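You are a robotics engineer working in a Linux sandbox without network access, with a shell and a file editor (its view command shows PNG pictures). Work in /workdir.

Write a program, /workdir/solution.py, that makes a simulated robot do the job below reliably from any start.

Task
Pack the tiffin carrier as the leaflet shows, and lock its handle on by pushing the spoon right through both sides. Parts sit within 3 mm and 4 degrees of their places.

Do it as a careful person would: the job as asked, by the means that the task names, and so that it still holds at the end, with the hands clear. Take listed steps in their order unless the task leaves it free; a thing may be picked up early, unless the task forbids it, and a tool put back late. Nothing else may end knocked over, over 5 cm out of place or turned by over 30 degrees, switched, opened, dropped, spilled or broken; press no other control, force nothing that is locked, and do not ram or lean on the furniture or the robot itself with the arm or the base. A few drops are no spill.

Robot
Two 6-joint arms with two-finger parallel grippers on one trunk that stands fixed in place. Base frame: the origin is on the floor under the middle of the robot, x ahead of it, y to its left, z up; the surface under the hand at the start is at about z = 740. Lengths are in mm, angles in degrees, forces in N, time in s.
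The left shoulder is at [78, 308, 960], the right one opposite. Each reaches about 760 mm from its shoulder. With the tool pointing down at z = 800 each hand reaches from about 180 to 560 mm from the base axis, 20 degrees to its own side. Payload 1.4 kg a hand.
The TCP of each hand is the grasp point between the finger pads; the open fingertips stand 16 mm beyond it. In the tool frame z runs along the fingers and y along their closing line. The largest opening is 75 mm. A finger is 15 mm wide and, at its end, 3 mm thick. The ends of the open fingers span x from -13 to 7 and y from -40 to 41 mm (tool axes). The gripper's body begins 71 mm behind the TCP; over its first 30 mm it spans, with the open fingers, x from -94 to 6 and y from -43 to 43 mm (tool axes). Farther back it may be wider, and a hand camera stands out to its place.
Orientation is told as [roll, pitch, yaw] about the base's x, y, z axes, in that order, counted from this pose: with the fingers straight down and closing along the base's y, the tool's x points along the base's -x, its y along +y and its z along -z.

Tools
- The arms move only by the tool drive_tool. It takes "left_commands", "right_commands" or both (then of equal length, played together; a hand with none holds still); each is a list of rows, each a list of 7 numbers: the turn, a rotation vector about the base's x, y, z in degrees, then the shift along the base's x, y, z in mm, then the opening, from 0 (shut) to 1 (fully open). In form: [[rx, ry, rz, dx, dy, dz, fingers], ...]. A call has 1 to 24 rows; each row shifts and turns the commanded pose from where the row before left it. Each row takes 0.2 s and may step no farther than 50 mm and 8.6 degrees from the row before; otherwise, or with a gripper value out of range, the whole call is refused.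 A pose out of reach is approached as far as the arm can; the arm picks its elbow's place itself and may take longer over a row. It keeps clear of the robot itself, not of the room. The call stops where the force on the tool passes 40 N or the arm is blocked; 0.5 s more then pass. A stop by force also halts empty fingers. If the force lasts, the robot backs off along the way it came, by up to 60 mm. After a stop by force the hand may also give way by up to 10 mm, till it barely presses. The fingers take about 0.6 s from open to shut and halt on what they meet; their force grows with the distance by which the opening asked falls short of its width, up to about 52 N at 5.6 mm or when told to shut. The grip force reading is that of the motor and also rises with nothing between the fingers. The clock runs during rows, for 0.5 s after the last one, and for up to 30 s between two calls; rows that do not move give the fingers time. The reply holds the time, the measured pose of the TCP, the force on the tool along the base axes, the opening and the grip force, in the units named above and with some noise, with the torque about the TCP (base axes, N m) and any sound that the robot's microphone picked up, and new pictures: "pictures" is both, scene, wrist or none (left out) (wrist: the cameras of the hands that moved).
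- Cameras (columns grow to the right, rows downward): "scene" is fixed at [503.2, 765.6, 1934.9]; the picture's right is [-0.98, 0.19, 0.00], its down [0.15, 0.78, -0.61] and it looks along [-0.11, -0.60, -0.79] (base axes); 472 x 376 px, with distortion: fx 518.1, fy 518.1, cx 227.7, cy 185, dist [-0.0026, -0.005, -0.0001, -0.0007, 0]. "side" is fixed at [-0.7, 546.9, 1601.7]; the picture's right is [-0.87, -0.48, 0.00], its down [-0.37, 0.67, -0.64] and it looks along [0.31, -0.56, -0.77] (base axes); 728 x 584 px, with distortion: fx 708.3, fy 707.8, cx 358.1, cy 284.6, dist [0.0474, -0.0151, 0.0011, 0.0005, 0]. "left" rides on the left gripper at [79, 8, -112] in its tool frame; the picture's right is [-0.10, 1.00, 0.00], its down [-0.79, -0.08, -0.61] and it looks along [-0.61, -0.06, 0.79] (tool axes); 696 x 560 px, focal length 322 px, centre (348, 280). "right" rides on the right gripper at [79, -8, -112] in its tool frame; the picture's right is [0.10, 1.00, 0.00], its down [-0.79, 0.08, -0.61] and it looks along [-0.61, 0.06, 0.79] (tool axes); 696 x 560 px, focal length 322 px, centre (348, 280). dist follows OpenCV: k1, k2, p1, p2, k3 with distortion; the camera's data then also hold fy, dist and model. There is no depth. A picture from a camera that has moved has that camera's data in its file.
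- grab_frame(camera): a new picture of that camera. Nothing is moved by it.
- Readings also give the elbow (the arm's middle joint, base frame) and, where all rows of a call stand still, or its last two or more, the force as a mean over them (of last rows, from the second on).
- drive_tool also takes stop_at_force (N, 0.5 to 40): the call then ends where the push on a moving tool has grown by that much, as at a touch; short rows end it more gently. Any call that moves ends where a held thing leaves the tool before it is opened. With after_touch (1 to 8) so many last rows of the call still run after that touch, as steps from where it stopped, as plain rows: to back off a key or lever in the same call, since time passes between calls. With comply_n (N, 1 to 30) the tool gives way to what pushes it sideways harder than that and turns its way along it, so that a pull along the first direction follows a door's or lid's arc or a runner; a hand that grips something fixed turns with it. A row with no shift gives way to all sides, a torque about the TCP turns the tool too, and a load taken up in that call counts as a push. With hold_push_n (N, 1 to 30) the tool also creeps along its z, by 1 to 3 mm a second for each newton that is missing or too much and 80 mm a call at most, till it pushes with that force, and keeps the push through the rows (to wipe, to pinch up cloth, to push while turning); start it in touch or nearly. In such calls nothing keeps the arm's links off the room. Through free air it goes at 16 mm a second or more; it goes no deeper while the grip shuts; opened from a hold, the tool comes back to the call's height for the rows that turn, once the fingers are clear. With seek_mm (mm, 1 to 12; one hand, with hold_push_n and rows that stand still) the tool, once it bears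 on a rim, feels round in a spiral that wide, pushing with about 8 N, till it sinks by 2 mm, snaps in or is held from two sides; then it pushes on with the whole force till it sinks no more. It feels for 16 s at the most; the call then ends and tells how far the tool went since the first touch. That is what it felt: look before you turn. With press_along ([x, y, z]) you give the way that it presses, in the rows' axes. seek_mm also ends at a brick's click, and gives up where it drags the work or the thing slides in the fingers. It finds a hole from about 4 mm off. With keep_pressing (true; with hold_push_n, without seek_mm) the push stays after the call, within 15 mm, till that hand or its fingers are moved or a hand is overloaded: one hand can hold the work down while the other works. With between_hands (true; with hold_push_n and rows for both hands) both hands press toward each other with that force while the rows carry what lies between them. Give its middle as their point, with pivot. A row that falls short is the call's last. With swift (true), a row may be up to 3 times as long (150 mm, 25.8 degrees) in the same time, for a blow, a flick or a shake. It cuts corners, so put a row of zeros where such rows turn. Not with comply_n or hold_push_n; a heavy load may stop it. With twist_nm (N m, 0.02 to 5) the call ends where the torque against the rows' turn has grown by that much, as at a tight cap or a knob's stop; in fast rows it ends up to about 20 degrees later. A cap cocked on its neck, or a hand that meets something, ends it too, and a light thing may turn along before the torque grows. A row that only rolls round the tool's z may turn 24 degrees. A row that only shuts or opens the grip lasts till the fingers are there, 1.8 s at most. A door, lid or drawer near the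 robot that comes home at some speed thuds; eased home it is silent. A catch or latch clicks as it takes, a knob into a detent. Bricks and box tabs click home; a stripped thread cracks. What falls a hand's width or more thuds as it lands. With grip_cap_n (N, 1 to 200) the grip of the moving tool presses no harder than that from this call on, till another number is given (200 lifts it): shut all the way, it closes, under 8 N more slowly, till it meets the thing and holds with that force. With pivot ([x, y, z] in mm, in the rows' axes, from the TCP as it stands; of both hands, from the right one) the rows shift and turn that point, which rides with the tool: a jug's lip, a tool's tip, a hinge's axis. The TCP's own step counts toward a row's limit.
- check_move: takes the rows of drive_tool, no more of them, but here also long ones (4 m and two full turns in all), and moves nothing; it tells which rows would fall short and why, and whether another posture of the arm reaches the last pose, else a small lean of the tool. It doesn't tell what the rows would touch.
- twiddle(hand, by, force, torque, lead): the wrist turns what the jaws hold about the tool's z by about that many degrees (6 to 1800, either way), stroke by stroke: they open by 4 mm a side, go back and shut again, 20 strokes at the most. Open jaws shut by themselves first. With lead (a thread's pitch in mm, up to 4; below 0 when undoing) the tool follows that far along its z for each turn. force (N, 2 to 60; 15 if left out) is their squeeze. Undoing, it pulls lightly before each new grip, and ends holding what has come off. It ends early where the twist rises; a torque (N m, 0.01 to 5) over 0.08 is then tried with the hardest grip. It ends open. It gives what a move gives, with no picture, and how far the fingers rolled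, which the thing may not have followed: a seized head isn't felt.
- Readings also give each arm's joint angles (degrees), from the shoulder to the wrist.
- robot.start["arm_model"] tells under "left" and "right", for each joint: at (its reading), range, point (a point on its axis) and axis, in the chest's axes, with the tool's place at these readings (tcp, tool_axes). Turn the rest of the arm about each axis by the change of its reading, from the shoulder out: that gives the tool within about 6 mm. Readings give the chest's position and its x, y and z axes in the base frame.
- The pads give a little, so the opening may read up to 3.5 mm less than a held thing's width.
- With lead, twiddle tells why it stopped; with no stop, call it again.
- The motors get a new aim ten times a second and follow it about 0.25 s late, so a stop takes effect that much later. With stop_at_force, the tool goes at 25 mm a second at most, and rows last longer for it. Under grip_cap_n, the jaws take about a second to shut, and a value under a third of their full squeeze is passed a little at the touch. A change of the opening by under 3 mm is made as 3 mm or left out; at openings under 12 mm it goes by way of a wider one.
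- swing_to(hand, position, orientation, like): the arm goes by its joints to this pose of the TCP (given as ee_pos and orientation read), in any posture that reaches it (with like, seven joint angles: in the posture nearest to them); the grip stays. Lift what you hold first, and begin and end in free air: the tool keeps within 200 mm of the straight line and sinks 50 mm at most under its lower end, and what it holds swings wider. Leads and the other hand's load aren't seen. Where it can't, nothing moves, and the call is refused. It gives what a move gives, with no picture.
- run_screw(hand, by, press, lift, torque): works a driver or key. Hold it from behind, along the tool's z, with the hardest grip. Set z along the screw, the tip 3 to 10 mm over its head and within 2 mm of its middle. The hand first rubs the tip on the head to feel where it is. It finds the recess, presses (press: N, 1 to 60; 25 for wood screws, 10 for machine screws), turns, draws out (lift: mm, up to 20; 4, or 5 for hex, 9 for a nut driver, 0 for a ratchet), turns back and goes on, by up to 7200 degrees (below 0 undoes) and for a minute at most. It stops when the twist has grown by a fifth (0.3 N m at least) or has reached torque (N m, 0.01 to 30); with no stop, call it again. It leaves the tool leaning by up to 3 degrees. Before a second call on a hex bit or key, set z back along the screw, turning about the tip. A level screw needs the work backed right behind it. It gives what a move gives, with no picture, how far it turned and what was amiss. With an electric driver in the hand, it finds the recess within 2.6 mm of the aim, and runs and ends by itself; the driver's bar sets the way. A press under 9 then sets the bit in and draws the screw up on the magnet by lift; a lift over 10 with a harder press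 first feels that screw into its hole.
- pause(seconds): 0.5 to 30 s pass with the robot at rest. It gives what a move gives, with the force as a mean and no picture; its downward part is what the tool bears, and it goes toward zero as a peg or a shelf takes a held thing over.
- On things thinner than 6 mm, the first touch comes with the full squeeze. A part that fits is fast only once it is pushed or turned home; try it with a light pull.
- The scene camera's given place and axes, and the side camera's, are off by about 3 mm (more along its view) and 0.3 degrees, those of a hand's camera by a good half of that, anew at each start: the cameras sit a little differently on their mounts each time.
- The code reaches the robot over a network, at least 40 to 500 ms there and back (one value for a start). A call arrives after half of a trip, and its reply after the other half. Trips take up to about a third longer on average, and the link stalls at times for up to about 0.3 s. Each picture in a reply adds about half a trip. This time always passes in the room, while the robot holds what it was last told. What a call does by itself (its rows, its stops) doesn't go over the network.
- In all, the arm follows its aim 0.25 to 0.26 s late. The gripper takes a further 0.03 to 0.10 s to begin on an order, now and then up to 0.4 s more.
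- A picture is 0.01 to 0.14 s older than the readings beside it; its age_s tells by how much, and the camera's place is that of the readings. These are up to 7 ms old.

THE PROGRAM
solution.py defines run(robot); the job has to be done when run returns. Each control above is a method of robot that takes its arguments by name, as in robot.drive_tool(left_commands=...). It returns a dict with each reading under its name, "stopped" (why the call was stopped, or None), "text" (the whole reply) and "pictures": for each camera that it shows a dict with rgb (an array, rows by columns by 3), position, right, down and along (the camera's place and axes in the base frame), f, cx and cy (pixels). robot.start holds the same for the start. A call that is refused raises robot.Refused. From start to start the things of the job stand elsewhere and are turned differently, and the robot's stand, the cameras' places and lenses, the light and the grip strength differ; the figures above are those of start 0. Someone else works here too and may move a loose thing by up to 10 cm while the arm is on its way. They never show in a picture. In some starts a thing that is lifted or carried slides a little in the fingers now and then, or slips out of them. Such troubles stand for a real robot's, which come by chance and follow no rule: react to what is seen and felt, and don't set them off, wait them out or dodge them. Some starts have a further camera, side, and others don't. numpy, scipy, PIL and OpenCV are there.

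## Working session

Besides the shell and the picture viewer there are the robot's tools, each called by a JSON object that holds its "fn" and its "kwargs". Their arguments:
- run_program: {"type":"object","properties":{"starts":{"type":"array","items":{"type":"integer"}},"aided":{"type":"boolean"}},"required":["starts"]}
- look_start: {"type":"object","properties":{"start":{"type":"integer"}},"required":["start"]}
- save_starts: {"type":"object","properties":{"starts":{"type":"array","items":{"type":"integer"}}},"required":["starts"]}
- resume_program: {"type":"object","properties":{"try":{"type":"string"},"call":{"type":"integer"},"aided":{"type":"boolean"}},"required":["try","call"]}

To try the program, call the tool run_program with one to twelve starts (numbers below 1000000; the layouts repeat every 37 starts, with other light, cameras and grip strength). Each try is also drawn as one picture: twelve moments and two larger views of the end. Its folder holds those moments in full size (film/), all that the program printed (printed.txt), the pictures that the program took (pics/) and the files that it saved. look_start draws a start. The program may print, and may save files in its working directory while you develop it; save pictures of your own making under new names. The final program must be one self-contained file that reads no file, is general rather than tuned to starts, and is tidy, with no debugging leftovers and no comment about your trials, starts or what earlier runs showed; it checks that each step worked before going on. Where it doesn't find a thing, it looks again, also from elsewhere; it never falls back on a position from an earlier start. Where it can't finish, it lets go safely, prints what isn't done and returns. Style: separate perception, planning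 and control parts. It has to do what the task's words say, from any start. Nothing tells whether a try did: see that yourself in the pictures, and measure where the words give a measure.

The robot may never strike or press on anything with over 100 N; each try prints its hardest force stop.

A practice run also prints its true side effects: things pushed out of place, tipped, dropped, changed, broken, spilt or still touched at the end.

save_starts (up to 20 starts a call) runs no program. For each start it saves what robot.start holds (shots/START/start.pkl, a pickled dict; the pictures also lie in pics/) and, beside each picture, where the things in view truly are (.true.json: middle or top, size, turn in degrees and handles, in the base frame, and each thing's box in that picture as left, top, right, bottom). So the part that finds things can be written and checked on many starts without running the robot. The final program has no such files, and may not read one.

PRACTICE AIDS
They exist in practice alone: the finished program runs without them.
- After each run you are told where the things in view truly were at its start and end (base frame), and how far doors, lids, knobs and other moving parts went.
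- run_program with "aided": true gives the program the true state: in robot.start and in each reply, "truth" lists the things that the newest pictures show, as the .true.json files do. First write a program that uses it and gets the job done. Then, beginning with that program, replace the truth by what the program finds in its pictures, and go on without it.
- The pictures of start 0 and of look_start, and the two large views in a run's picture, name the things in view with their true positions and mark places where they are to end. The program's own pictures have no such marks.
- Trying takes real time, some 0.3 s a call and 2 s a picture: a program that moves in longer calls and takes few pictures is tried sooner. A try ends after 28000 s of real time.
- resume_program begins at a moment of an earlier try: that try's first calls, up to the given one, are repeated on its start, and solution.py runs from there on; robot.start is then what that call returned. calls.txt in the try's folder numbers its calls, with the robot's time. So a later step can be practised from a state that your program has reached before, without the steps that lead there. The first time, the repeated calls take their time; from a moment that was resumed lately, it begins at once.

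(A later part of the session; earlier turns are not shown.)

```bash
cd /workdir && dev/ov 44 | tail -40; ls runs/044_start213 | head -50; wc -l runs/044_start213/log.txt
```

```text
209: 221 !pick;291 lid ?;
210:  18 frame ?; 38 SLIP;376 handle does not go over the uprights.;
211: 
212: 233 SLIP;
213: 391 spoon ?;418 fingers missed the spoon.;427 no hand can get at the spoon.;431 no hand can get at the spoon.;435 no hand can get at the spoon.;439 no hand can get at the spoon.;443 no hand can get at the spoon.;451 no hand can get at the spoon.;455 no hand can get at the spoon.;459 no hand can get at the spoon.;459 Stopped: the spoon would not go into its place. Not done;
214: 109 bean tin ?;441 !spoo;
215: 
216:  52 SLIP;325 handle ?;474 spoon sticks in the slot.;
217:  49 frame ?;237 !pick;388 right hand is held back by something.;
218: 
219: 
220: 
calls.txt
ev.pkl
film
film.png
log.txt
pics
printed.txt
rec.pkl
solution.py
state127.pkl
state171.pkl
state207.pkl
state241.pkl
state271.pkl
state303.pkl
state374.pkl
state92.pkl
685 runs/044_start213/log.txt
```

```bash
cd /workdir && cat src/65_moves.py
```

```text
# =============================================================================
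# Control: picking a thing up and putting it in its place
# =============================================================================


def pick(hand, thing, plan):
    hold = HOLDS[thing.name]

    def tool(distance):
        return backed_off(thing.place @ plan.spin @ plan.grip, distance)

    opening = hold.loose if thing.parent else hold.wide
    hand.travel(tool(55), opening)
    hand.look(thing)
    try:
        hand.slide(tool(22))
        hand.look(thing)
        hand.mend(tool(22))
        hand.slide(tool(0), 8)
        hand.look(thing)
        hand.ease(tool(0), 1 if thing.parent else 1.4)
        hand.set_fingers(0)
        if not hold.fits(hand.arm.opening):
            hand.set_fingers(opening)
            thing.missing = not thing.parent
            raise Trouble(f"the fingers missed the {thing.name}")
    except Trouble:
        hand.slide(backed_off(hand.arm.place, 35))
        thing.doubt(spread(0, 3, 3, 0))
        raise
    thing.turn(plan.spin)
    hand.scene.gripped(thing, hand.arm, plan.grip)
    hand.arm.load = sum(HOLDS[part.name].mass for part in hand.scene.stack(thing))
    hand.arm.load_at = apply(thing.local, UP * 15)
    if not plan.target.entered_by(thing):
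        hand.slide(shifted(hand.arm.place, UP * 26))
        hand.look(thing)


class Placing:
    """Sets a held thing down on its target. Offsets from the target are in the target's axes."""

    # The point of the thing that is lined up, and how much its misses along each axis count.
    POINT, WEIGHTS = (0, 0, 0), (1, 1, 0.5)

    def __init__(self, hand, other_hand, thing, plan):
        self.hand, self.other_hand, self.watched = hand, other_hand, False
        self.thing, self.target, self.way, self.yaw = thing, plan.target, plan.way, plan.yaw
        self.slant = 0

    def tool(self, offset):
        place = self.target.place(offset) @ pose(turn=(0, self.slant, 0)) @ yawed(self.yaw)
        return place @ inverse(self.thing.local)

    def offset(self):
        return apply(inverse(self.target.place()) @ self.thing.place, self.POINT) - self.POINT

    def look(self, *wanted):
        if self.target.frame:
            self.target.frame.doubt(spread(0, 0.3, 0.3, 0))
        self.thing.doubt((0.1 if self.watched else 0.04) * SLIDE, about=self.hand.arm.place)
        if self.watched:
            self.other_hand.look()
        return self.hand.look(*wanted)

    def watch(self):
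        """Has the other hand's camera watch the top of the frame from the side, if it can."""
        frame, space = self.target.frame, Workspace(self.hand.scene, self.other_hand.side)
        space.keep_off(self.hand.arm, self.tool(UP * 0))
        with contextlib.suppress(Trouble):
            top = FRAME.outline[FRAME.outline[:, 2] > 180]
            self.other_hand.turn_to(frame, top, frame.place[:3, 1], 0, space)
            self.watched = True

    def slide(self, offset):
        self.hand.slide(self.tool(offset), 6)
        self.look()

    def creep(self, offset):
        self.hand.rattle(self.tool(offset))
        return self.look()

    def line_up(self, offset, tolerance=0.8, rounds=3):
        def miss():
            return np.linalg.norm((self.offset() - offset) * self.WEIGHTS)

        for _ in range(rounds):
            if miss() > tolerance + 0.3:
                self.hand.ease(self.tool(offset), tolerance, miss)
                self.look()

    def run(self):
        if not self.target.entered_by(self.thing):
            self.bring_near()
        elif not self.thing.shape.symmetry:
            self.yaw = yaw_of(inverse(self.target.place()) @ self.thing.place)
        self.bring_home()
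        self.let_go()

    def bring_near(self):
        self.hand.travel(self.tool(self.way[0]))
        self.look(*([self.thing, self.target.frame] if self.target.frame else []))
        self.hand.ease(self.tool(self.way[0]), 2.5)
        for offset in self.way[1:]:
            self.slide(offset)

    def bring_home(self):
        self.slide(UP * 9)
        self.creep(UP * 0)

    def let_go(self):
        self.thing.attach(self.target.frame)
        self.hand.set_fingers(HOLDS[self.thing.name].loose)
        self.hand.arm.load = 0
        self.hand.slide(backed_off(self.hand.arm.place, 45), 7)
        self.thing.doubt(spread(2, 2, 1, 1.5))
        if self.target.frame:
            self.target.frame.doubt(spread(0, 1, 1, 0))
        self.hand.look()


class Nesting(Placing):
    """Centres a round part over the one below, and again just short of resting on it."""

    def bring_home(self):
        self.slide(UP * 9)
        self.line_up(UP * 7, 1.1, 2)
        self.line_up(UP * 1)


class SlippingOn(Placing):
    """Hooks one of the handle's sleeves over its upright, draws it close, and lowers the other."""

    WEIGHTS = (1, 1, 0.7)
    CLEAR = FRAME_HEIGHT - HANDLE_SEAT

    def bring_home(self):
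        self.watch()
        self.look()
        self.enter()
        self.slide(UP * 8)
        self.creep(UP * 0)

    def enter(self):
        """Hooks the sleeve under the wrist first: a hand that bears down gives way from there."""
        near = -np.sign(self.hand.arm.place[:3, 2] @ self.target.place()[:3, 0])
        for draw in (1.5, 2.5, 0.5):
            if self.offset()[2] < self.CLEAR:
                self.slide((*self.offset()[:2], self.CLEAR + 9))
            self.slant = 3.5 * near
            self.slide((2 * near, 0, self.CLEAR + 9))
            self.line_up((2 * near, 0, self.CLEAR + 7))
            self.hand.rattle(self.tool((2 * near, 0, self.CLEAR)))
            self.creep((-draw * near, 0, self.CLEAR - 0.5))
            self.slant = 0
            if self.sinks(near * np.array([-draw, 1, 0])):
                return
        raise Trouble("the handle does not go over the uprights")

    def sinks(self, shifts):
        """Lowers the sleeves; if they catch under the uprights' tips, tries the next shift."""
        for shift in shifts:
            self.creep((shift, 0, self.CLEAR - 10))
            depth = self.CLEAR - self.offset()[2]
            if not 4 < depth < 7.3:
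                return depth > 4
            self.hand.rattle(self.tool(UP * (self.CLEAR - 5)))
        return False


class Threading(Placing):
    """Pushes the spoon through the slots of both sides, lining its tip up before each."""

    POINT, WEIGHTS = (-91, 0, 5.2), (0.4, 1, 0.8)
    # The offsets at which the tip comes to each side, and how high it goes to clear the slots.
    SIDES, RISE = (136, 19), 2.8

    def bring_home(self):
        self.watch()
        self.look()
        for side in self.SIDES:
            if self.offset()[0] > side - 10:
                for distance in np.arange(side + 8, self.offset()[0] - 10, 19)[::-1]:
                    if not self.push((distance, 0, self.RISE)):
                        raise Trouble("the spoon sticks in the slot")
                self.enter(side)
        for _ in range(3):
            self.creep((0.7, 0, 0.5))
            if -0.3 < self.offset()[0] < 1.3:
                break

    def push(self, offset):
        """Creeps on; tells whether the spoon got there and left the carrier standing as it was."""
        stand = self.target.place()[:2, 3]
        merits = self.creep(offset)
        return (self.offset()[0] < offset[0] + 4 and (merits["handle"] or 1) > 0.4
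                and math.dist(stand, self.target.place()[:2, 3]) < 3)

    def enter(self, side):
        """Goes in by small, rising steps: a tip that meets the wall dips as the wrist gives."""
        for aside, rise in ((0, 0), (0, 2), (0, -2), (1.5, 1), (-1.5, 1)):
            self.line_up((side + 4, aside, self.RISE + rise))
            before = self.hand.arm.place
            for depth in (0, 2, 4):
                self.hand.rattle(self.tool((side - depth, aside, self.RISE + rise + depth / 2)))
            if self.push((side - 13, aside, self.RISE + 1)):
                return
            self.hand.rattle(before)
            self.look(self.target.frame)
        raise Trouble("the spoon does not go into the slot")
```

```bash
cd /workdir && dev/lg 44:213 372 440 | cut -c1-230
```

```text
372 fingers r 75 -> 75 0
373 travel r [416 -134 996] err [0.9 0.6 1.3] [0.2 0 0.1] F [3.3 -0.3 1]
374 look r lid 57 hand 65 spoo 63 leaf 62
374 handle est [-0.5 -0.7 214.6] tilt 0.1 true [-0.7 -0.7 214] tilt 0 z [180 249] yaw 0/0 fr [426 -128] -133
374 SITS True [-0.8 -0.5 0.4] handle est [-0.8 -0.5 214.4] tilt 0 true [-0.7 -0.7 214] tilt 0 z [180 249] yaw 0/0 fr [426 -128] -133
374 DONE handle t 853.5
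374 PLAN spoon right 49 direct yaw 0 tilt 34 way [150 0 0] cpu 0.5
375 travel l [269 330 1001] err [0.2 2.7 0.5] [0.5 -0.1 0.3] F [-2.4 -1.3 -1.8]
376 fingers r 49 -> 49.1 0.1
377 travel r [620 -208 816] err [2.7 3.4 4.8] [-0.3 0 -0.1] F [0.9 0.3 0.3]
378 look r rest 61 fram 59 spoo 59 leaf 74
378 spoon est [-136.9 142.9 19.8] tilt 0 true [-137.3 141.3 20] tilt 0 z [16 24] yaw 41.5/41 fr [426 -128] -133
379 slide r [628 -200 785] err [2.8 0.5 3.5] [-0.2 0.4 -0] F [-4 -1.2 0.2]
380 look r rest 58 fram 54 spoo 59 leaf 76
380 spoon est [-136.7 142.8 19.9] tilt 0 true [-137.3 141.3 20] tilt 0 z [16 24] yaw 41.5/41 fr [426 -128] -133
381 rattle [53 104 -281 192 58 26] [2 4 2.7]
382 rattle [7 39 -173 91 -18 6] [3.4 1.6 4.9]
383 rattle [-11 45 -178 74 -19 -21] [4.6 -0.2 4.8]
384 rattle [-7 73 -307 149 4 -15] [6.9 -0.1 8.1]
385 rattle [2 10 -130 12 13 -5] [5.6 0.4 6.1]
386 rattle [5 43 -149 -14 8 14] [6.3 1 4.2]
387 rattle [-7 10 -139 20 -10 2] [5.7 0.2 6.7]
388 rattle [-10 80 -202 59 -13 12] [5 -0 2.8]
388 ease r [628 -200 785] err [5 -0 2.8] [0.2 -0.6 -0.2] F [-3.1 -0.1 -1.4]
389 slide r [633 -195 765] err [8.8 0.3 10.5] [0.1 -1.9 -0.2] F [-4.5 -1.1 1.6]
390 look r rest 39 fram 53 spoo 14 leaf 75
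390 spoon est [-136.6 142.8 19.8] tilt 0 true [-134.3 146.9 36] tilt 23 z [-4 76] yaw 41.5/38 fr [426 -128] -133
391 slide r [632 -203 807] err [6.5 0.9 8.5] [0.1 -1.5 -0.5] F [5.2 0.3 -0.9]
391 PRINT Trying again: the spoon is not where it was.
392 fingers r 75 -> 75 0
393 travel r [249 -290 1000] err [1.9 1.2 0.1] [0.2 -0.8 -0.3] F [-0.7 -0.3 -2]
394 look r fram 50 rice 54 rest 52 spoo? 47 leaf 40
395 travel r [400 -290 1000] err [0.8 0.7 0.2] [0.3 0.2 0.1] F [-4.1 0.8 -1.2]
396 look r fram 50 rice 60 spin 64 bean 72 lid 82 hand 55 rest 73 spoo? 68 leaf 62
397 travel r [330 -130 999] err [4 1.3 2.9] [0.1 -0.2 -0.4] F [-2.1 -1.4 -1.1]
398 look r fram 52 rice 58 spin 52 bean 69 lid 66 hand 61 rest 64 spoo? 62 leaf 89
398 search spoon 3 1.20 [645 -128 751] -102 ('spoon' [627 -130 760] -98 0 [756 765])
398 PLAN spoon right 38 direct yaw 0 tilt 40 way [150 0 0] cpu 0.3
399 fingers r 49 -> 49.1 0
400 travel r [614 -214 818] err [3.7 5.2 3.6] [-0.3 -0.1 0.1] F [-10.5 -0.9 0.6]
401 look r rest 49 fram 57 spoo 63 leaf 73
401 spoon est [-136 150.7 16.4] tilt 5.9 true [-135.6 148.4 20] tilt 0 z [16 25] yaw 33.6/35 fr [426 -128] -133
402 slide r [625 -204 788] err [2.2 2.1 2.4] [-0.2 0.4 -0.3] F [-4 0.2 0.6]
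403 look r rest 49 fram 62 spoo 60 leaf 76
403 spoon est [-136.4 150.4 16.4] tilt 5.7 true [-135.6 148.4 20] tilt 0 z [16 25] yaw 33.8/35 fr [426 -128] -133
404 rattle [20 106 -272 157 25 31] [3.5 1.7 2.5]
405 rattle [12 15 -184 84 6 34] [4.8 1.6 7.6]
406 rattle [-10 48 -204 102 -10 5] [4.6 -0.3 5.5]
407 rattle [8 -3 -93 -24 24 -1] [5.6 0.6 5.6]
408 rattle [17 -13 -27 -48 16 14] [3.3 1.5 3.2]
409 rattle [3 9 -88 4 -2 -1] [3.9 0.7 4]
410 rattle [24 15 -70 -36 -6 24] [3.8 2.9 2.9]
411 rattle [6 43 -126 -9 -10 -5] [5.1 1.3 3]
411 ease r [625 -204 788] err [5.1 1.3 3] [0.1 -0.9 0.1] F [-4.3 0 0]
412 slide r [630 -198 767] err [9.3 -0.3 9.3] [0.2 -1.9 0.1] F [-2.3 -1 1.1]
413 look r rest 57 fram 53 spoo 47 leaf 63
413 spoon est [-142.9 154.3 16.8] tilt 5.7 true [-130.9 160.9 29] tilt 19 z [-5 62] yaw 28/25 fr [426 -128] -133
414 rattle [12 4 -118 3 24 1] [5.9 0.9 6.4]
415 rattle [12 -21 41 -56 1 11] [0.5 1.2 0.6]
415 ease r [630 -194 767] err [0.5 1.2 0.6] [0.1 -0.3 0] F [-1 -0.2 -1.3]
416 fingers r 0 -> 0 40.3
417 fingers r 49 -> 49.3 0
418 slide r [624 -201 805] err [2.5 0.8 5.9] [-0.1 -1 -0.1] F [5.5 0.6 -0.8]
418 PRINT Trying again: the fingers missed the spoon.
419 fingers r 75 -> 75 0.1
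420 travel r [249 -290 1000] err [0.4 0 0.1] [0.1 -0.5 0.1] F [2.6 0.2 2]
421 look r fram 53 rice 51 rest 47 spoo? 42 leaf 57
422 travel r [400 -290 1000] err [2.4 0.9 0.8] [0.3 -0.1 0] F [-4.6 0.1 -1.8]
423 look r fram 53 rice 63 spin 62 bean 67 lid 81 hand 55 rest 65 spoo? 21 leaf 45
424 travel r [330 -130 999] err [1.9 1.6 1.8] [-0.3 0 -0] F [-3 -1.9 -2.2]
425 look r fram 49 rice 50 spin 53 bean 68 lid 67 hand 65 rest 60 spoo? 27 leaf 67
425 search spoon 3 0.83 [647 -146 753] -80 ('spoon' [627 -156 763] -73 15 [735 791])
426 travel r [628 -160 803] err [0.1 4.7 0.2] [-0.5 0.2 0.5] F [-2.5 -0.9 1.8]
427 look r rest 58 spoo 67 leaf 85
427 spoon est [-121.7 169.7 19.8] tilt 12.3 true [-116.6 166.1 23] tilt 15 z [-5 51] yaw 54.5/60 fr [426 -128] -133
427 PRINT Trying again: no hand can get at the spoon.
428 travel r [249 -290 1000] err [1.6 1.9 0.8] [-0.1 0 0.1] F [1.9 0.6 1.5]
429 look r fram 52 rice 55 rest 46 spoo 66 leaf 59
430 travel r [630 -165 805] err [-0.5 2.4 0.3] [-0.3 0.3 -0.4] F [-5.3 -1 0.7]
431 look r rest 64 spoo 66 leaf 71
431 spoon est [-120.7 169.3 20.3] tilt 12.4 true [-116.6 166.1 23] tilt 15 z [-5 51] yaw 55/60 fr [426 -128] -133
431 PRINT Trying again: no hand can get at the spoon.
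432 travel r [249 -290 1000] err [-0.1 1 1.2] [-0.1 -0.1 0.3] F [1.7 -0.1 1.7]
433 look r fram 50 rice 57 rest 47 spoo 63 leaf 58
434 travel r [629 -165 805] err [-1.1 3.4 -0.5] [-0.2 0.8 0.2] F [0.9 0 0.4]
435 look r rest 63 spoo 65 leaf 66
435 spoon est [-121.3 169.8 20.3] tilt 12.2 true [-116.6 166.1 23] tilt 15 z [-5 51] yaw 54.2/60 fr [426 -128] -133
435 PRINT Trying again: no hand can get at the spoon.
436 travel r [249 -290 1000] err [-2 2.1 -0.6] [-0 0.8 -0] F [0.7 0.7 -0.7]
437 look r fram 50 rice 52 rest 50 spoo 63 leaf 50
438 travel r [630 -165 805] err [1.7 4.1 0.3] [-0.3 0.4 -0.3] F [-5.6 -0.7 0.6]
439 look r rest 65 spoo 67 leaf 67
439 spoon est [-120.8 169.4 20.1] tilt 12.6 true [-116.6 166.1 23] tilt 15 z [-5 51] yaw 55.3/60 fr [426 -128] -133
439 PRINT Trying again: no hand can get at the spoon.
440 travel r [249 -290 1000] err [3.4 2 1.1] [-0.1 0 -0] F [0.2 1 -2.5]
```

```bash
cd /workdir && cat src/50_planning.py
```

```text
# =============================================================================
# Planning
# =============================================================================

ROOM_ROUND_FRAME = 128
NESTING_PLAY = 1.2
# The margin round the hand may sink this far into the table, so that the fingertips can brush it.
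BRUSH = 2.5
HANDY, AWKWARD = 24, 42


class Trouble(Exception):
    """A step cannot go on as planned."""


class Workspace:
    """The room that one hand has among the things, the walls and the other arm."""

    def __init__(self, scene, side, ignored=()):
        self.arm, self.random = scene.arms[side], scene.random
        self.walls = scene.table[1, 0] + 15, scene.table[0, 1] + 3
        self.obstacles = [(inverse(thing.place), solid) for thing in scene.things.values()
                          if thing.found and thing.holder != side and thing not in ignored
                          for solid in thing.shape.solids]
        self.obstacles += [(np.eye(4), solid) for solid in TRUNK_SOLIDS]
        for arm in scene.arms.values():
            self.obstacles += [(inverse(arm.shoulder.place), solid) for solid in SHOULDER_SOLIDS]
            if arm is not self.arm and arm not in ignored:
                self.keep_off(arm, arm.place)

    def keep_off(self, arm, tool):
        """Leaves room for the other arm with its tool at this pose."""
        hand = apply(tool, hand_balls(round(arm.opening))[:, :3])
        forearm = apply(arm.base, arm.chain.balls(arm.true_joints(tool[None])[0])[0])
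        self.obstacles += [(np.eye(4), Balls(hand, 35)), (np.eye(4), Balls(forearm, 65))]

    def clearance(self, tools, balls, joints=None):
        """For each tool pose, how far these balls, and the arm at these joints, stay clear."""
        points = balls[:, :3] @ tools[:, :3, :3].transpose(0, 2, 1) + tools[:, None, :3, 3]
        radii = balls[:, 3]
        if joints is not None:
            forearm = apply(self.arm.base, self.arm.chain.balls(joints))
            points = np.concatenate([points, forearm], axis=1)
            radii = np.r_[radii, np.full(forearm.shape[1], Chain.BALL_RADIUS)]
        gaps = np.minimum(self.walls[0] - points[..., 0], points[..., 1] - self.walls[1])
        gaps = np.minimum(gaps, points[..., 2] - TABLE_TOP + BRUSH)
        gaps = np.minimum(gaps - radii, 40).min(axis=1)
        low, high = (points - radii[:, None]).min(axis=1), (points + radii[:, None]).max(axis=1)
        for to_local, solid in self.obstacles:
            corners = apply(inverse(to_local), solid.corners)
            box_gaps = np.maximum(corners.min(axis=0) - high, low - corners.max(axis=0))
            near = box_gaps.max(axis=1) < gaps
            if near.any():
                distances = solid.distance(apply(to_local, points[near].reshape(-1, 3)))
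                distances = distances.reshape(-1, len(radii)) - radii
                gaps[near] = np.minimum(gaps[near], distances.min(axis=1))
        return gaps

    def frees_fingers(self, tool, *openings):
        """Whether the fingers can go from one opening to the other with the tool at this pose."""
        balls = np.vstack([hand_balls(round(opening)) for opening in np.linspace(*openings, 12)])
        return self.clearance(tool[None], balls)[0] > 3

    def cost(self, tools, opening):
        """How awkward each tool pose is; infinite where it is out of reach or meets something."""
        joints, room = self.arm.true_joints(tools)
        costs, usable = np.full(len(tools), np.inf), room > 3
        if usable.any():
            gaps = self.clearance(tools[usable], hand_balls(opening), joints[usable])
            costs[usable] = (np.where(gaps > 0, 30 / (abs(gaps) + 3), np.inf) + 40 / room[usable]
                             + ((joints[usable, 4] - 90) / 45) ** 2)
        return costs


class Route:
    """A short way from one tool pose to another that is in reach and clear of everything.

    A stop on it is the tool's position, its turn about the vertical, and the share that is
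    done of the remaining turn. So a thing that is level at both ends stays level.
    """

    def __init__(self, space, start, goal, balls):
        self.space, self.start, self.balls = space, start, balls
        ends = np.array([start, goal])
        joints, rooms = space.arm.true_joints(ends)
        self.room, self.end_gaps = min(3, rooms.min() - 0.5), space.clearance(ends, balls, joints)
        sweep = ((joints[1] - joints[0]) * space.arm.chain.senses)[[0, 5]].sum()
        turn = yawed(-sweep) @ goal @ inverse(start)
        sweep += np.arctan2(turn[1, 0] - turn[0, 1], turn[0, 0] + turn[1, 1]) / DEG
        self.remainder = turn_of(yawed(-sweep) @ goal @ inverse(start))
        self.ends = np.array([[*start[:3, 3], 0, 0], [*goal[:3, 3], sweep, 1]])
        self.scales = np.array([1, 1, 1.3, 2, 2 * np.linalg.norm(self.remainder)])

    def tools(self, stops):
        turns = (Rotation.from_rotvec(stops[:, 3:4] * DEG * UP)
                 * Rotation.from_rotvec(stops[:, 4:] * DEG * self.remainder))
        tools = np.tile(np.eye(4), (len(stops), 1, 1))
        tools[:, :3, :3], tools[:, :3, 3] = turns.as_matrix() @ self.start[:3, :3], stops[:, :3]
        return tools

    def clear(self, stops, margin):
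        tools = self.tools(stops)
        joints, rooms = self.space.arm.true_joints(tools)
        away = np.linalg.norm((stops[:, None] - self.ends) * self.scales, axis=2)
        wanted = np.minimum((self.end_gaps - 2 + 0.1 * away).min(axis=1), margin)
        return (rooms > self.room) & (self.space.clearance(tools, self.balls, joints) > wanted)

    def random_stop(self):
        random = self.space.random
        stop = random.uniform(self.ends.min(axis=0) - (130, 130, 0, 50, 0),
                              self.ends.max(axis=0) + (100, 130, 0, 50, 0))
        stop[2] = random.uniform(self.ends[:, 2].min(), TABLE_TOP + 380)
        return stop

    def grow(self, tree, aim, margin):
        """Extends the nearest of a list of ways towards a stop; tells whether it got there."""
        way = tree[np.linalg.norm(([way[-1] for way in tree] - aim) * self.scales, axis=1).argmin()]
        leg = self.evenly([way[-1], aim], 16)[1:]
        count = np.r_[self.clear(leg, margin), False].argmin()
        tree += [[*way, stop] for stop in leg[:count]]
        return count == len(leg)

    def search(self, margin):
        """Grows ways from both ends at random till two meet; gives their stops, or None."""
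        outward, inward = [[self.ends[0]]], [[self.ends[1]]]
        for first, second in [(outward, inward), (inward, outward)] * 150:
            if self.grow(first, second[-1][-1], margin):
                return outward[-1] + inward[-1][-2::-1]
            self.grow(first, self.random_stop(), margin)
        return None

    def shortened(self, stops, margin):
        """Cuts corners at random, in all of a stop's numbers or in some, where that stays clear."""
        random, stops = self.space.random, self.evenly(stops, 16)
        for _ in range(70):
            first, last = np.sort(random.integers(-3, len(stops) + 3, 2).clip(0, len(stops) - 1))
            part = stops[first:last + 1]
            cut = np.where(random.random(5) < 0.7, np.linspace(part[0], part[-1], len(part)), part)
            if abs(cut - part).max() > 2 and self.clear(cut, margin).all():
                part[:] = cut
        return stops

    def evenly(self, stops, step):
        marks = np.r_[0, np.linalg.norm(np.diff(stops, axis=0) * self.scales, axis=1).cumsum()]
        even = np.linspace(0, marks[-1], 2 + int(marks[-1] / step))
        return np.array([np.interp(even, marks, values) for values in np.transpose(stops)]).T

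    def poses(self):
        for margin in (18, 12, 7):
            stops = self.search(margin)
            if stops:
                return self.tools(self.evenly(self.shortened(stops, margin), 26)[1:])
        raise Trouble("there is no clear way for the hand")


def grasp(tip, heading=0.0, tilt=0.0, lean=0.0):
    """The tool's pose with its fingertips here, tilted ahead and leaning aside."""
    return (pose(tip, (0, 0, heading)) @ pose(turn=(lean, 0, 0)) @ pose(turn=(0, -tilt, 0))
            @ FINGERS_DOWN @ pose((0, 0, -16)))


def backed_off(tools, distance):
    """The tool drawn back halfway between upward and along its fingers, square to their closing."""
    across = tools[..., :3, 1]
    return shifted(tools, distance * unit(UP - across * across[..., 2:] - tools[..., :3, 2]))


def load_balls(thing, grip):
    """Small balls, in the tool's axes, on the outline of a thing held with this grip."""
    points = apply(inverse(grip), thing.shape.points)
    return np.c_[points, np.full(len(points), 2.0)]


class Hold:
    """How a kind of thing is held.

    Its grips are pairs of a penalty and the tool's pose in the thing's axes. Its spins are
    pairs of a penalty and a turn of the grip, by default about the vertical; where the thing
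    is not round, the closing fingers turn it into line.
    """

    def __init__(self, grips, width, mass, spins=None, loose=14):
        spins = spins or [(0, yawed(angle)) for angle in range(0, 360, 10)]
        self.penalties, self.grips = map(np.array, zip(*grips))
        self.spin_penalties, self.spins = map(np.array, zip(*spins))
        self.width, self.wide, self.loose, self.mass = width, width + 18, width + loose, mass

    def fits(self, opening):
        """Whether shut fingers that stand this far apart have the thing between them."""
        return max(self.width - 6, 0.8) < opening < self.width + 8


def tin_hold(mass):
    grips = [(((tilt - 10) / 9) ** 2,
              grasp((tilt / 5 - 3, side * 50.8, 28.5 + abs(tilt) / 10), 0, tilt))
             for side in (-1, 1) for tilt in (-20, -10, 0, 10, 20, 30, 40, 46, 52, 58)]
    return Hold(grips, 3, mass)


CUP_HOLD = Hold([(((tilt - 12) / 16) ** 2 + height - 10, grasp(UP * height, 0, tilt))
                 for tilt in range(-12, 49, 6) for height in (10, 12, 15)], 42, 0.06, loose=8)
LID_HOLD = Hold([(((tilt - 12) / 14) ** 2, grasp((0, 0, 14), 0, tilt))
                 for tilt in range(-18, 46, 9)], 21, 0.08)
HANDLE_BAR = UP * 62
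HANDLE_HOLD = Hold(
    [(((tilt - 24) / 14) ** 2, grasp(HANDLE_BAR, 0, tilt) @ pose((4, 0, 12)))
     for tilt in range(-16, 73, 8)], 15, 0.1,
    [((skew / 10) ** 2, yawed(end + skew)) for end in (0, 180) for skew in range(-40, 41, 10)])
FALLEN_HANDLE_HOLD = Hold(
    [((tilt / 14) ** 2,
      pose(HANDLE_BAR, (-90, 0, 0)) @ grasp(UP * (abs(tilt) / 12 - 3.2), end, tilt))
     for end in (0, 180) for tilt in range(-20, 51, 10)], 15, 0.1,
    [((skew / 6) ** 2, pose(HANDLE_BAR, (-13, 0, 0)) @ pose(turn=(0, skew, 0)) @ pose(-HANDLE_BAR))
     for skew in range(-20, 21, 10)])
SPOON_HOLD = Hold(
    [(((tilt - 24) / 8) ** 2 + (lean / 4) ** 2 + (skew / 5) ** 2 + ((10 - depth) / 2) ** 2,
      grasp((69, 0, 7 - abs(lean) / 8), 180 + skew, tilt, lean) @ pose((3, 0, depth)))
     for skew in (-35, -20, -10, -5, 0, 5, 10, 20, 35) for tilt in (8, 16, 24, 32, 40)
     for lean in (-16, -11, -6, 0, 6, 11, 16) for depth in ((6, 10) if lean else (2, 4, 6, 10))],
    31, 0.03, [(0, np.eye(4))])
FRAME_HOLD = Hold([(((tilt - 5) / 12) ** 2, grasp((end * 56.5, 0, 186), heading, tilt))
                   for end in (-1, 1) for heading in (-90, 90) for tilt in range(-10, 41, 10)],
                  3, 0.25, [(0, np.eye(4))])
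HOLDS = {"frame": FRAME_HOLD, "rice tin": tin_hold(0.27), "spinach tin": tin_hold(0.22),
         "bean tin": tin_hold(0.21), "empty tin": tin_hold(0.08),
         "pickle cup": CUP_HOLD, "curd cup": CUP_HOLD,
         "lid": LID_HOLD, "handle": HANDLE_HOLD, "spoon": SPOON_HOLD}


class Target:
    """Where a thing is to go: level, at an offset from the foot of the stack or of a spot.

    Each of its ways lists the offsets, in its own axes, over which the thing may come in.
    """

    def __init__(self, offset, ways, yaws=range(0, 360, 5), below=None, frame=None):
        self.offset, self.ways, self.yaws, self.below, self.frame = offset, ways, yaws, below, frame

    def place(self, shift=(0, 0, 0), yaw=0):
        foot = pose(UP * TABLE_TOP)
        if self.frame:
            # The parts nest with some play, which is used to keep them near the frame's axis.
            middle = self.below.place[:2, 3]
            inward = apply(self.frame.place, UP * self.offset[2])[:2] - middle
            middle = middle + unit(inward) * min(np.linalg.norm(inward), NESTING_PLAY)
            foot = pose((*middle, self.frame.place[2, 3]), UP * yaw_of(self.frame.place))
        return foot @ pose(np.add(self.offset, shift), UP * yaw)

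    def entered_by(self, thing):
        """Whether a thing is on the last straight stretch to its place in the frame."""
        offset = apply(inverse(self.place()), thing.place[:3, 3])
        entry = np.array(self.ways[-1][-1])
        nearest = entry * np.clip(offset @ entry / (entry @ entry), 0, 1)
        return bool(self.frame) and math.dist(offset, nearest) < 10

    def way_out(self, thing):
        """The shift (base axes) that takes a thing that has entered back out into free air."""
        entry = self.place(self.ways[0][-1])[:3, 3]
        outward = unit(entry - self.place()[:3, 3])
        return outward * max((entry - thing.place[:3, 3]) @ outward, 0)


def side_ways(height):
    """The ways in between the uprights to a place at that height, from either side."""
    return [[(0, side * 70, lift), (0, side * 30, lift), (0, 0, lift)]
            for lift in np.arange(16, FRAME_HEIGHT - 15 - height, 35) for side in (-1, 1)]


def packing_targets(things):
    """The leaflet's steps in their order. The spoon's bowl ends on the frame's +x side."""
    frame = below = things["frame"]
    targets, height = {}, FRAME_FLOOR
    for name in ("rice tin", "spinach tin", "bean tin", "empty tin"):
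        targets[name] = Target(UP * height, side_ways(height), below=below, frame=frame)
        below, height = things[name], height + TIN_PITCH
    for name, x in (("pickle cup", 24), ("curd cup", -24)):
        offset = x, 0, height - TIN_PITCH + TIN_FLOOR
        targets[name] = Target(offset, [[UP * 50]], below=below, frame=frame)
    targets["lid"] = Target(UP * height, side_ways(height), below=below, frame=frame)
    targets["handle"] = Target(UP * HANDLE_SEAT, [[UP * 62]], (0, 180), frame, frame)
    targets["spoon"] = Target((17, 0, SPOON_SEAT), [[(150, 0, 0)]], (0,), frame, frame)
    return targets


Plan = collections.namedtuple("Plan", "cost side spin grip target yaw way", defaults=[None] * 6)
NO_PLAN = Plan(np.inf)


def cheapest(plans):
    return min(plans, key=lambda plan: plan.cost, default=NO_PLAN)


class Carry:
    """Plans how one hand takes a thing to a target, with the other arm out of the way."""

    def __init__(self, scene, side, thing):
        self.side, self.thing, self.hold = side, thing, HOLDS[thing.name]
        ignored = [thing, *scene.arms.values()]
        self.space = Workspace(scene, side, ignored)
        self.load_space = Workspace(scene, side, ignored + scene.stack())

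    def grips_at(self, place):
        """For the thing at that place: its grips, what each costs, and the best spin of each."""
        fallen = self.thing.shape is HANDLE and tilt_of(place) > 60
        hold = FALLEN_HANDLE_HOLD if fallen else self.hold
        opening = hold.loose if self.thing.parent else hold.wide
        tools = (place @ hold.spins[:, None] @ hold.grips).reshape(-1, 4, 4)
        costs = self.space.cost(tools, opening) + self.space.cost(backed_off(tools, 55), opening)
        costs = costs.reshape(len(hold.spins), -1) + hold.spin_penalties[:, None] + hold.penalties
        return hold.grips, costs.min(axis=0), hold.spins[costs.argmin(axis=0)]

    def from_place(self, place, target):
        return self.with_grips(target, *self.grips_at(place))

    def with_grips(self, target, grips, grip_costs=(0.0,), spins=(None,)):
        tools = np.array([target.place(yaw=yaw) for yaw in target.yaws])[:, None] @ grips
        tools, loose, best = tools.reshape(-1, 4, 4), self.hold.loose, NO_PLAN
        costs = 2 * self.space.cost(tools, loose) + self.space.cost(backed_off(tools, 45), loose)
        costs = costs.reshape(-1, len(grips)) + grip_costs
        for turn, index in zip(*np.unravel_index(np.argsort(costs, axis=None)[:30], costs.shape)):
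            grip, yaw = grips[index], target.yaws[turn]
            for way in target.ways:
                distance = apart_sideways(target.place(way[0]), self.thing.place)
                cost = costs[turn, index] + way[0][2] / 20 + distance / 40
                if cost + 2 < best.cost:
                    cost += self.way_cost([target.place(shift, yaw) @ grip for shift in way], grip)
                    plan = Plan(cost, self.side, spins[index], grip, target, yaw, way)
                    best = cheapest([best, plan])
        return best

    def way_cost(self, tools, grip):
        gap = self.load_space.clearance(np.array(tools), load_balls(self.thing, grip)).min()
        if gap <= 6:
            return np.inf
        return self.space.cost(np.array(tools), self.hold.width).max() + 30 / gap


def plan_view(scene, space, thing, outline, direction, angle):
    """A tool pose from which a hand sees this outline of a thing, at that angle from a line."""
    points = apply(thing.place, outline[:, :3])
    middle = points.mean(axis=0)
    choices = np.array(list(itertools.product(
        range(-120, 121, 12), range(-10, 65, 12), (170, 210, 250, 300))))
    tools = np.array([grasp(middle, heading, tilt)
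                      @ pose((0.36 * distance - 79, 0, 128 - 0.93 * distance))
                      for heading, tilt, distance in choices])
    eyes = (tools @ space.arm.mount)[:, :3, 3]
    rays = unit(eyes - middle)
    angles, elevations = np.arccos(abs(rays @ unit(direction))) / DEG, np.arcsin(rays[:, 2]) / DEG
    costs = (3 * space.cost(tools, 75) + choices[:, 2] / 15
             + abs(angles - angle) / 3 + np.maximum(20 - elevations, 0))
    if costs.min() == np.inf:
        raise Trouble(f"the {space.arm.side} hand cannot get a view of the {thing.name}")
    return tools[min(np.argsort(costs)[:40], key=lambda index: (
        costs[index] - 25 * scene.unhidden(eyes[index], points, thing).mean()))]


def free_gaps(scene, spots, ignored):
    """How far each of these spots on the table is from its edges and from the things on it."""
    gaps = np.minimum(spots - scene.table[0], scene.table[1] - spots).min(axis=1) - 15
    points = np.c_[spots, np.full(len(spots), TABLE_TOP + 10)]
    for to_local, solid in Workspace(scene, "left", [*ignored, *scene.arms.values()]).obstacles:
        gaps = np.minimum(gaps, solid.distance(apply(to_local, points)))
    return gaps


def table_spots(scene, thing, stand):
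    """Free spots away from the frame's stand where a thing can be set down, the handiest first."""
    if thing.shape is SPOON and scene.things["rest"].found:
        places = [scene.things["rest"].place @ yawed(end) @ pose((12, 0, 0)) for end in (0, 180)]
        return [Target((*place[:2, 3], REST_HEIGHT), [[UP * 40]], [yaw_of(place)])
                for place in places]
    spots = TABLE_GRID[::5, ::5, :2].reshape(-1, 2)
    radius = np.linalg.norm(thing.shape.points[:, :2], axis=1).max()
    gaps = free_gaps(scene, spots, [thing]) - radius
    free = (gaps > 10) & (np.linalg.norm(spots - stand, axis=1) > ROOM_ROUND_FRAME + 10)
    spots, gaps, chosen = spots[free], gaps[free], []
    for spot in spots[np.argsort(np.linalg.norm(spots - (350, 0), axis=1) + 2000 / gaps)]:
        if all(math.dist(spot, other) > 60 for other in chosen):
            chosen.append(spot)
    return [Target((*spot, 0), [[UP * 40]], range(0, 360, 15)) for spot in chosen[:10]]


def carry_from(scene, thing, place, target):
    return cheapest(Carry(scene, side, thing).from_place(place, target) for side in scene.arms)


def direct_carry(scene, thing, target):
    if thing.holder:
        return Carry(scene, thing.holder, thing).with_grips(target, inverse(thing.local)[None])
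    return carry_from(scene, thing, thing.place, target)


def plan_carry(scene, thing, target):
    """The best way to bring a thing to its target, or to a spot from where it can get there."""
    best = direct_carry(scene, thing, target)
    if best.cost < (np.inf if thing.holder else AWKWARD):
        return best
    for spot in table_spots(scene, thing, target.place()[:2, 3]):
        turns = [(yaw,) for yaw in spot.yaws] if thing.shape.symmetry else [spot.yaws]
        for yaws in turns:
            first = direct_carry(scene, thing, Target(spot.offset, spot.ways, yaws))
            if first.cost + 10 < best.cost:
                onward = carry_from(scene, thing, spot.place(yaw=yaws[0]), target)
                best = cheapest([best, first._replace(cost=first.cost + onward.cost)])
    if best.cost == np.inf:
        raise Trouble(f"no hand can bring the {thing.name} to its place")
    return best


def plan_aside(scene, thing):
    """The best way to set a held thing down on the table."""
    spots = table_spots(scene, thing, scene.things["frame"].place[:2, 3])
    plan = cheapest(direct_carry(scene, thing, spot) for spot in spots)
    if plan.cost == np.inf:
        raise Trouble(f"there is no room to set the {thing.name} down")
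    return plan


def movable_things(scene):
    return [thing for thing in map(scene.things.get, HOLDS)
            if thing.found and thing not in scene.stack() and thing.shape is not SPOON]


def can_grip(scene, thing):
    return thing.holder or any(Carry(scene, side, thing).grips_at(thing.place)[1].min() < np.inf
                               for side in scene.arms)


def plan_clearing(scene, thing):
    """A neighbour that keeps the hands from a thing, with a spot to move it to; or None."""
    others = [other for other in movable_things(scene) if other is not thing]
    for other in sorted(others, key=lambda other: apart(other.place, thing.place))[:5]:
        for spot in table_spots(scene, other, scene.things["frame"].place[:2, 3]):
            stands, other.local = other.local, spot.place()
            helps, other.local = can_grip(scene, thing), stands
            if helps and direct_carry(scene, other, spot).target:
                return other, spot
    return None


def stand_costs(scene, places):
    """For each of these poses of the frame, how awkward the right hand's last steps would be."""
    tools = np.array([grasp((23, 0, 195), 180, 6), grasp((-23, 0, 145), 180, 36),
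                      grasp((0, 0, 275), 180, 32), grasp((236, 0, 190), 180, 24),
                      grasp((236, 0, 190), 180, 24, -24)])
    space = Workspace(scene, "right", [*scene.arms.values(), *map(scene.things.get, HOLDS)])
    costs = space.cost((places[:, None] @ tools).reshape(-1, 4, 4), 31)
    return costs.reshape(len(places), -1).sum(axis=1)


def plan_stand(scene):
    """The next thing to move, with its target, to have the frame stand handy; None if it does."""
    frame = scene.things["frame"]
    present = stand_costs(scene, frame.place[None])[0]
    if present < HANDY:
        return None
    movable = movable_things(scene)
    spots = frame.place[:2, 3] + np.mgrid[-225:121:15, -210:211:15].reshape(2, -1).T
    reach = np.linalg.norm(spots - scene.arms["right"].shoulder.place[:2, 3], axis=1)
    spots = spots[(abs(reach - 400) < 80) & (free_gaps(scene, spots, movable + scene.stack()) > 70)]
    places = np.array([pose((*spot, TABLE_TOP), UP * yaw)
                       for spot in spots for yaw in range(-140, -90, 8)])
    in_the_way = [[thing for thing in movable
                   if apart_sideways(thing.place, place) < ROOM_ROUND_FRAME] for place in places]
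    costs = (stand_costs(scene, places) + [10 * len(things) for things in in_the_way]
             + np.linalg.norm((places - frame.place)[:, :3, 3], axis=1) / 25)
    for index in np.argsort(costs)[:12]:
        if costs[index] + 8 < present:
            spot, (thing, *_) = places[index, :2, 3], in_the_way[index] + [frame]
            targets = ([Target((*spot, 0), [[UP * 25]], [yaw_of(places[index])])] if thing is frame
                       else table_spots(scene, thing, spot))
            plan = cheapest(direct_carry(scene, thing, target) for target in targets)
            if plan.target:
                return thing, plan.target
    return None
```

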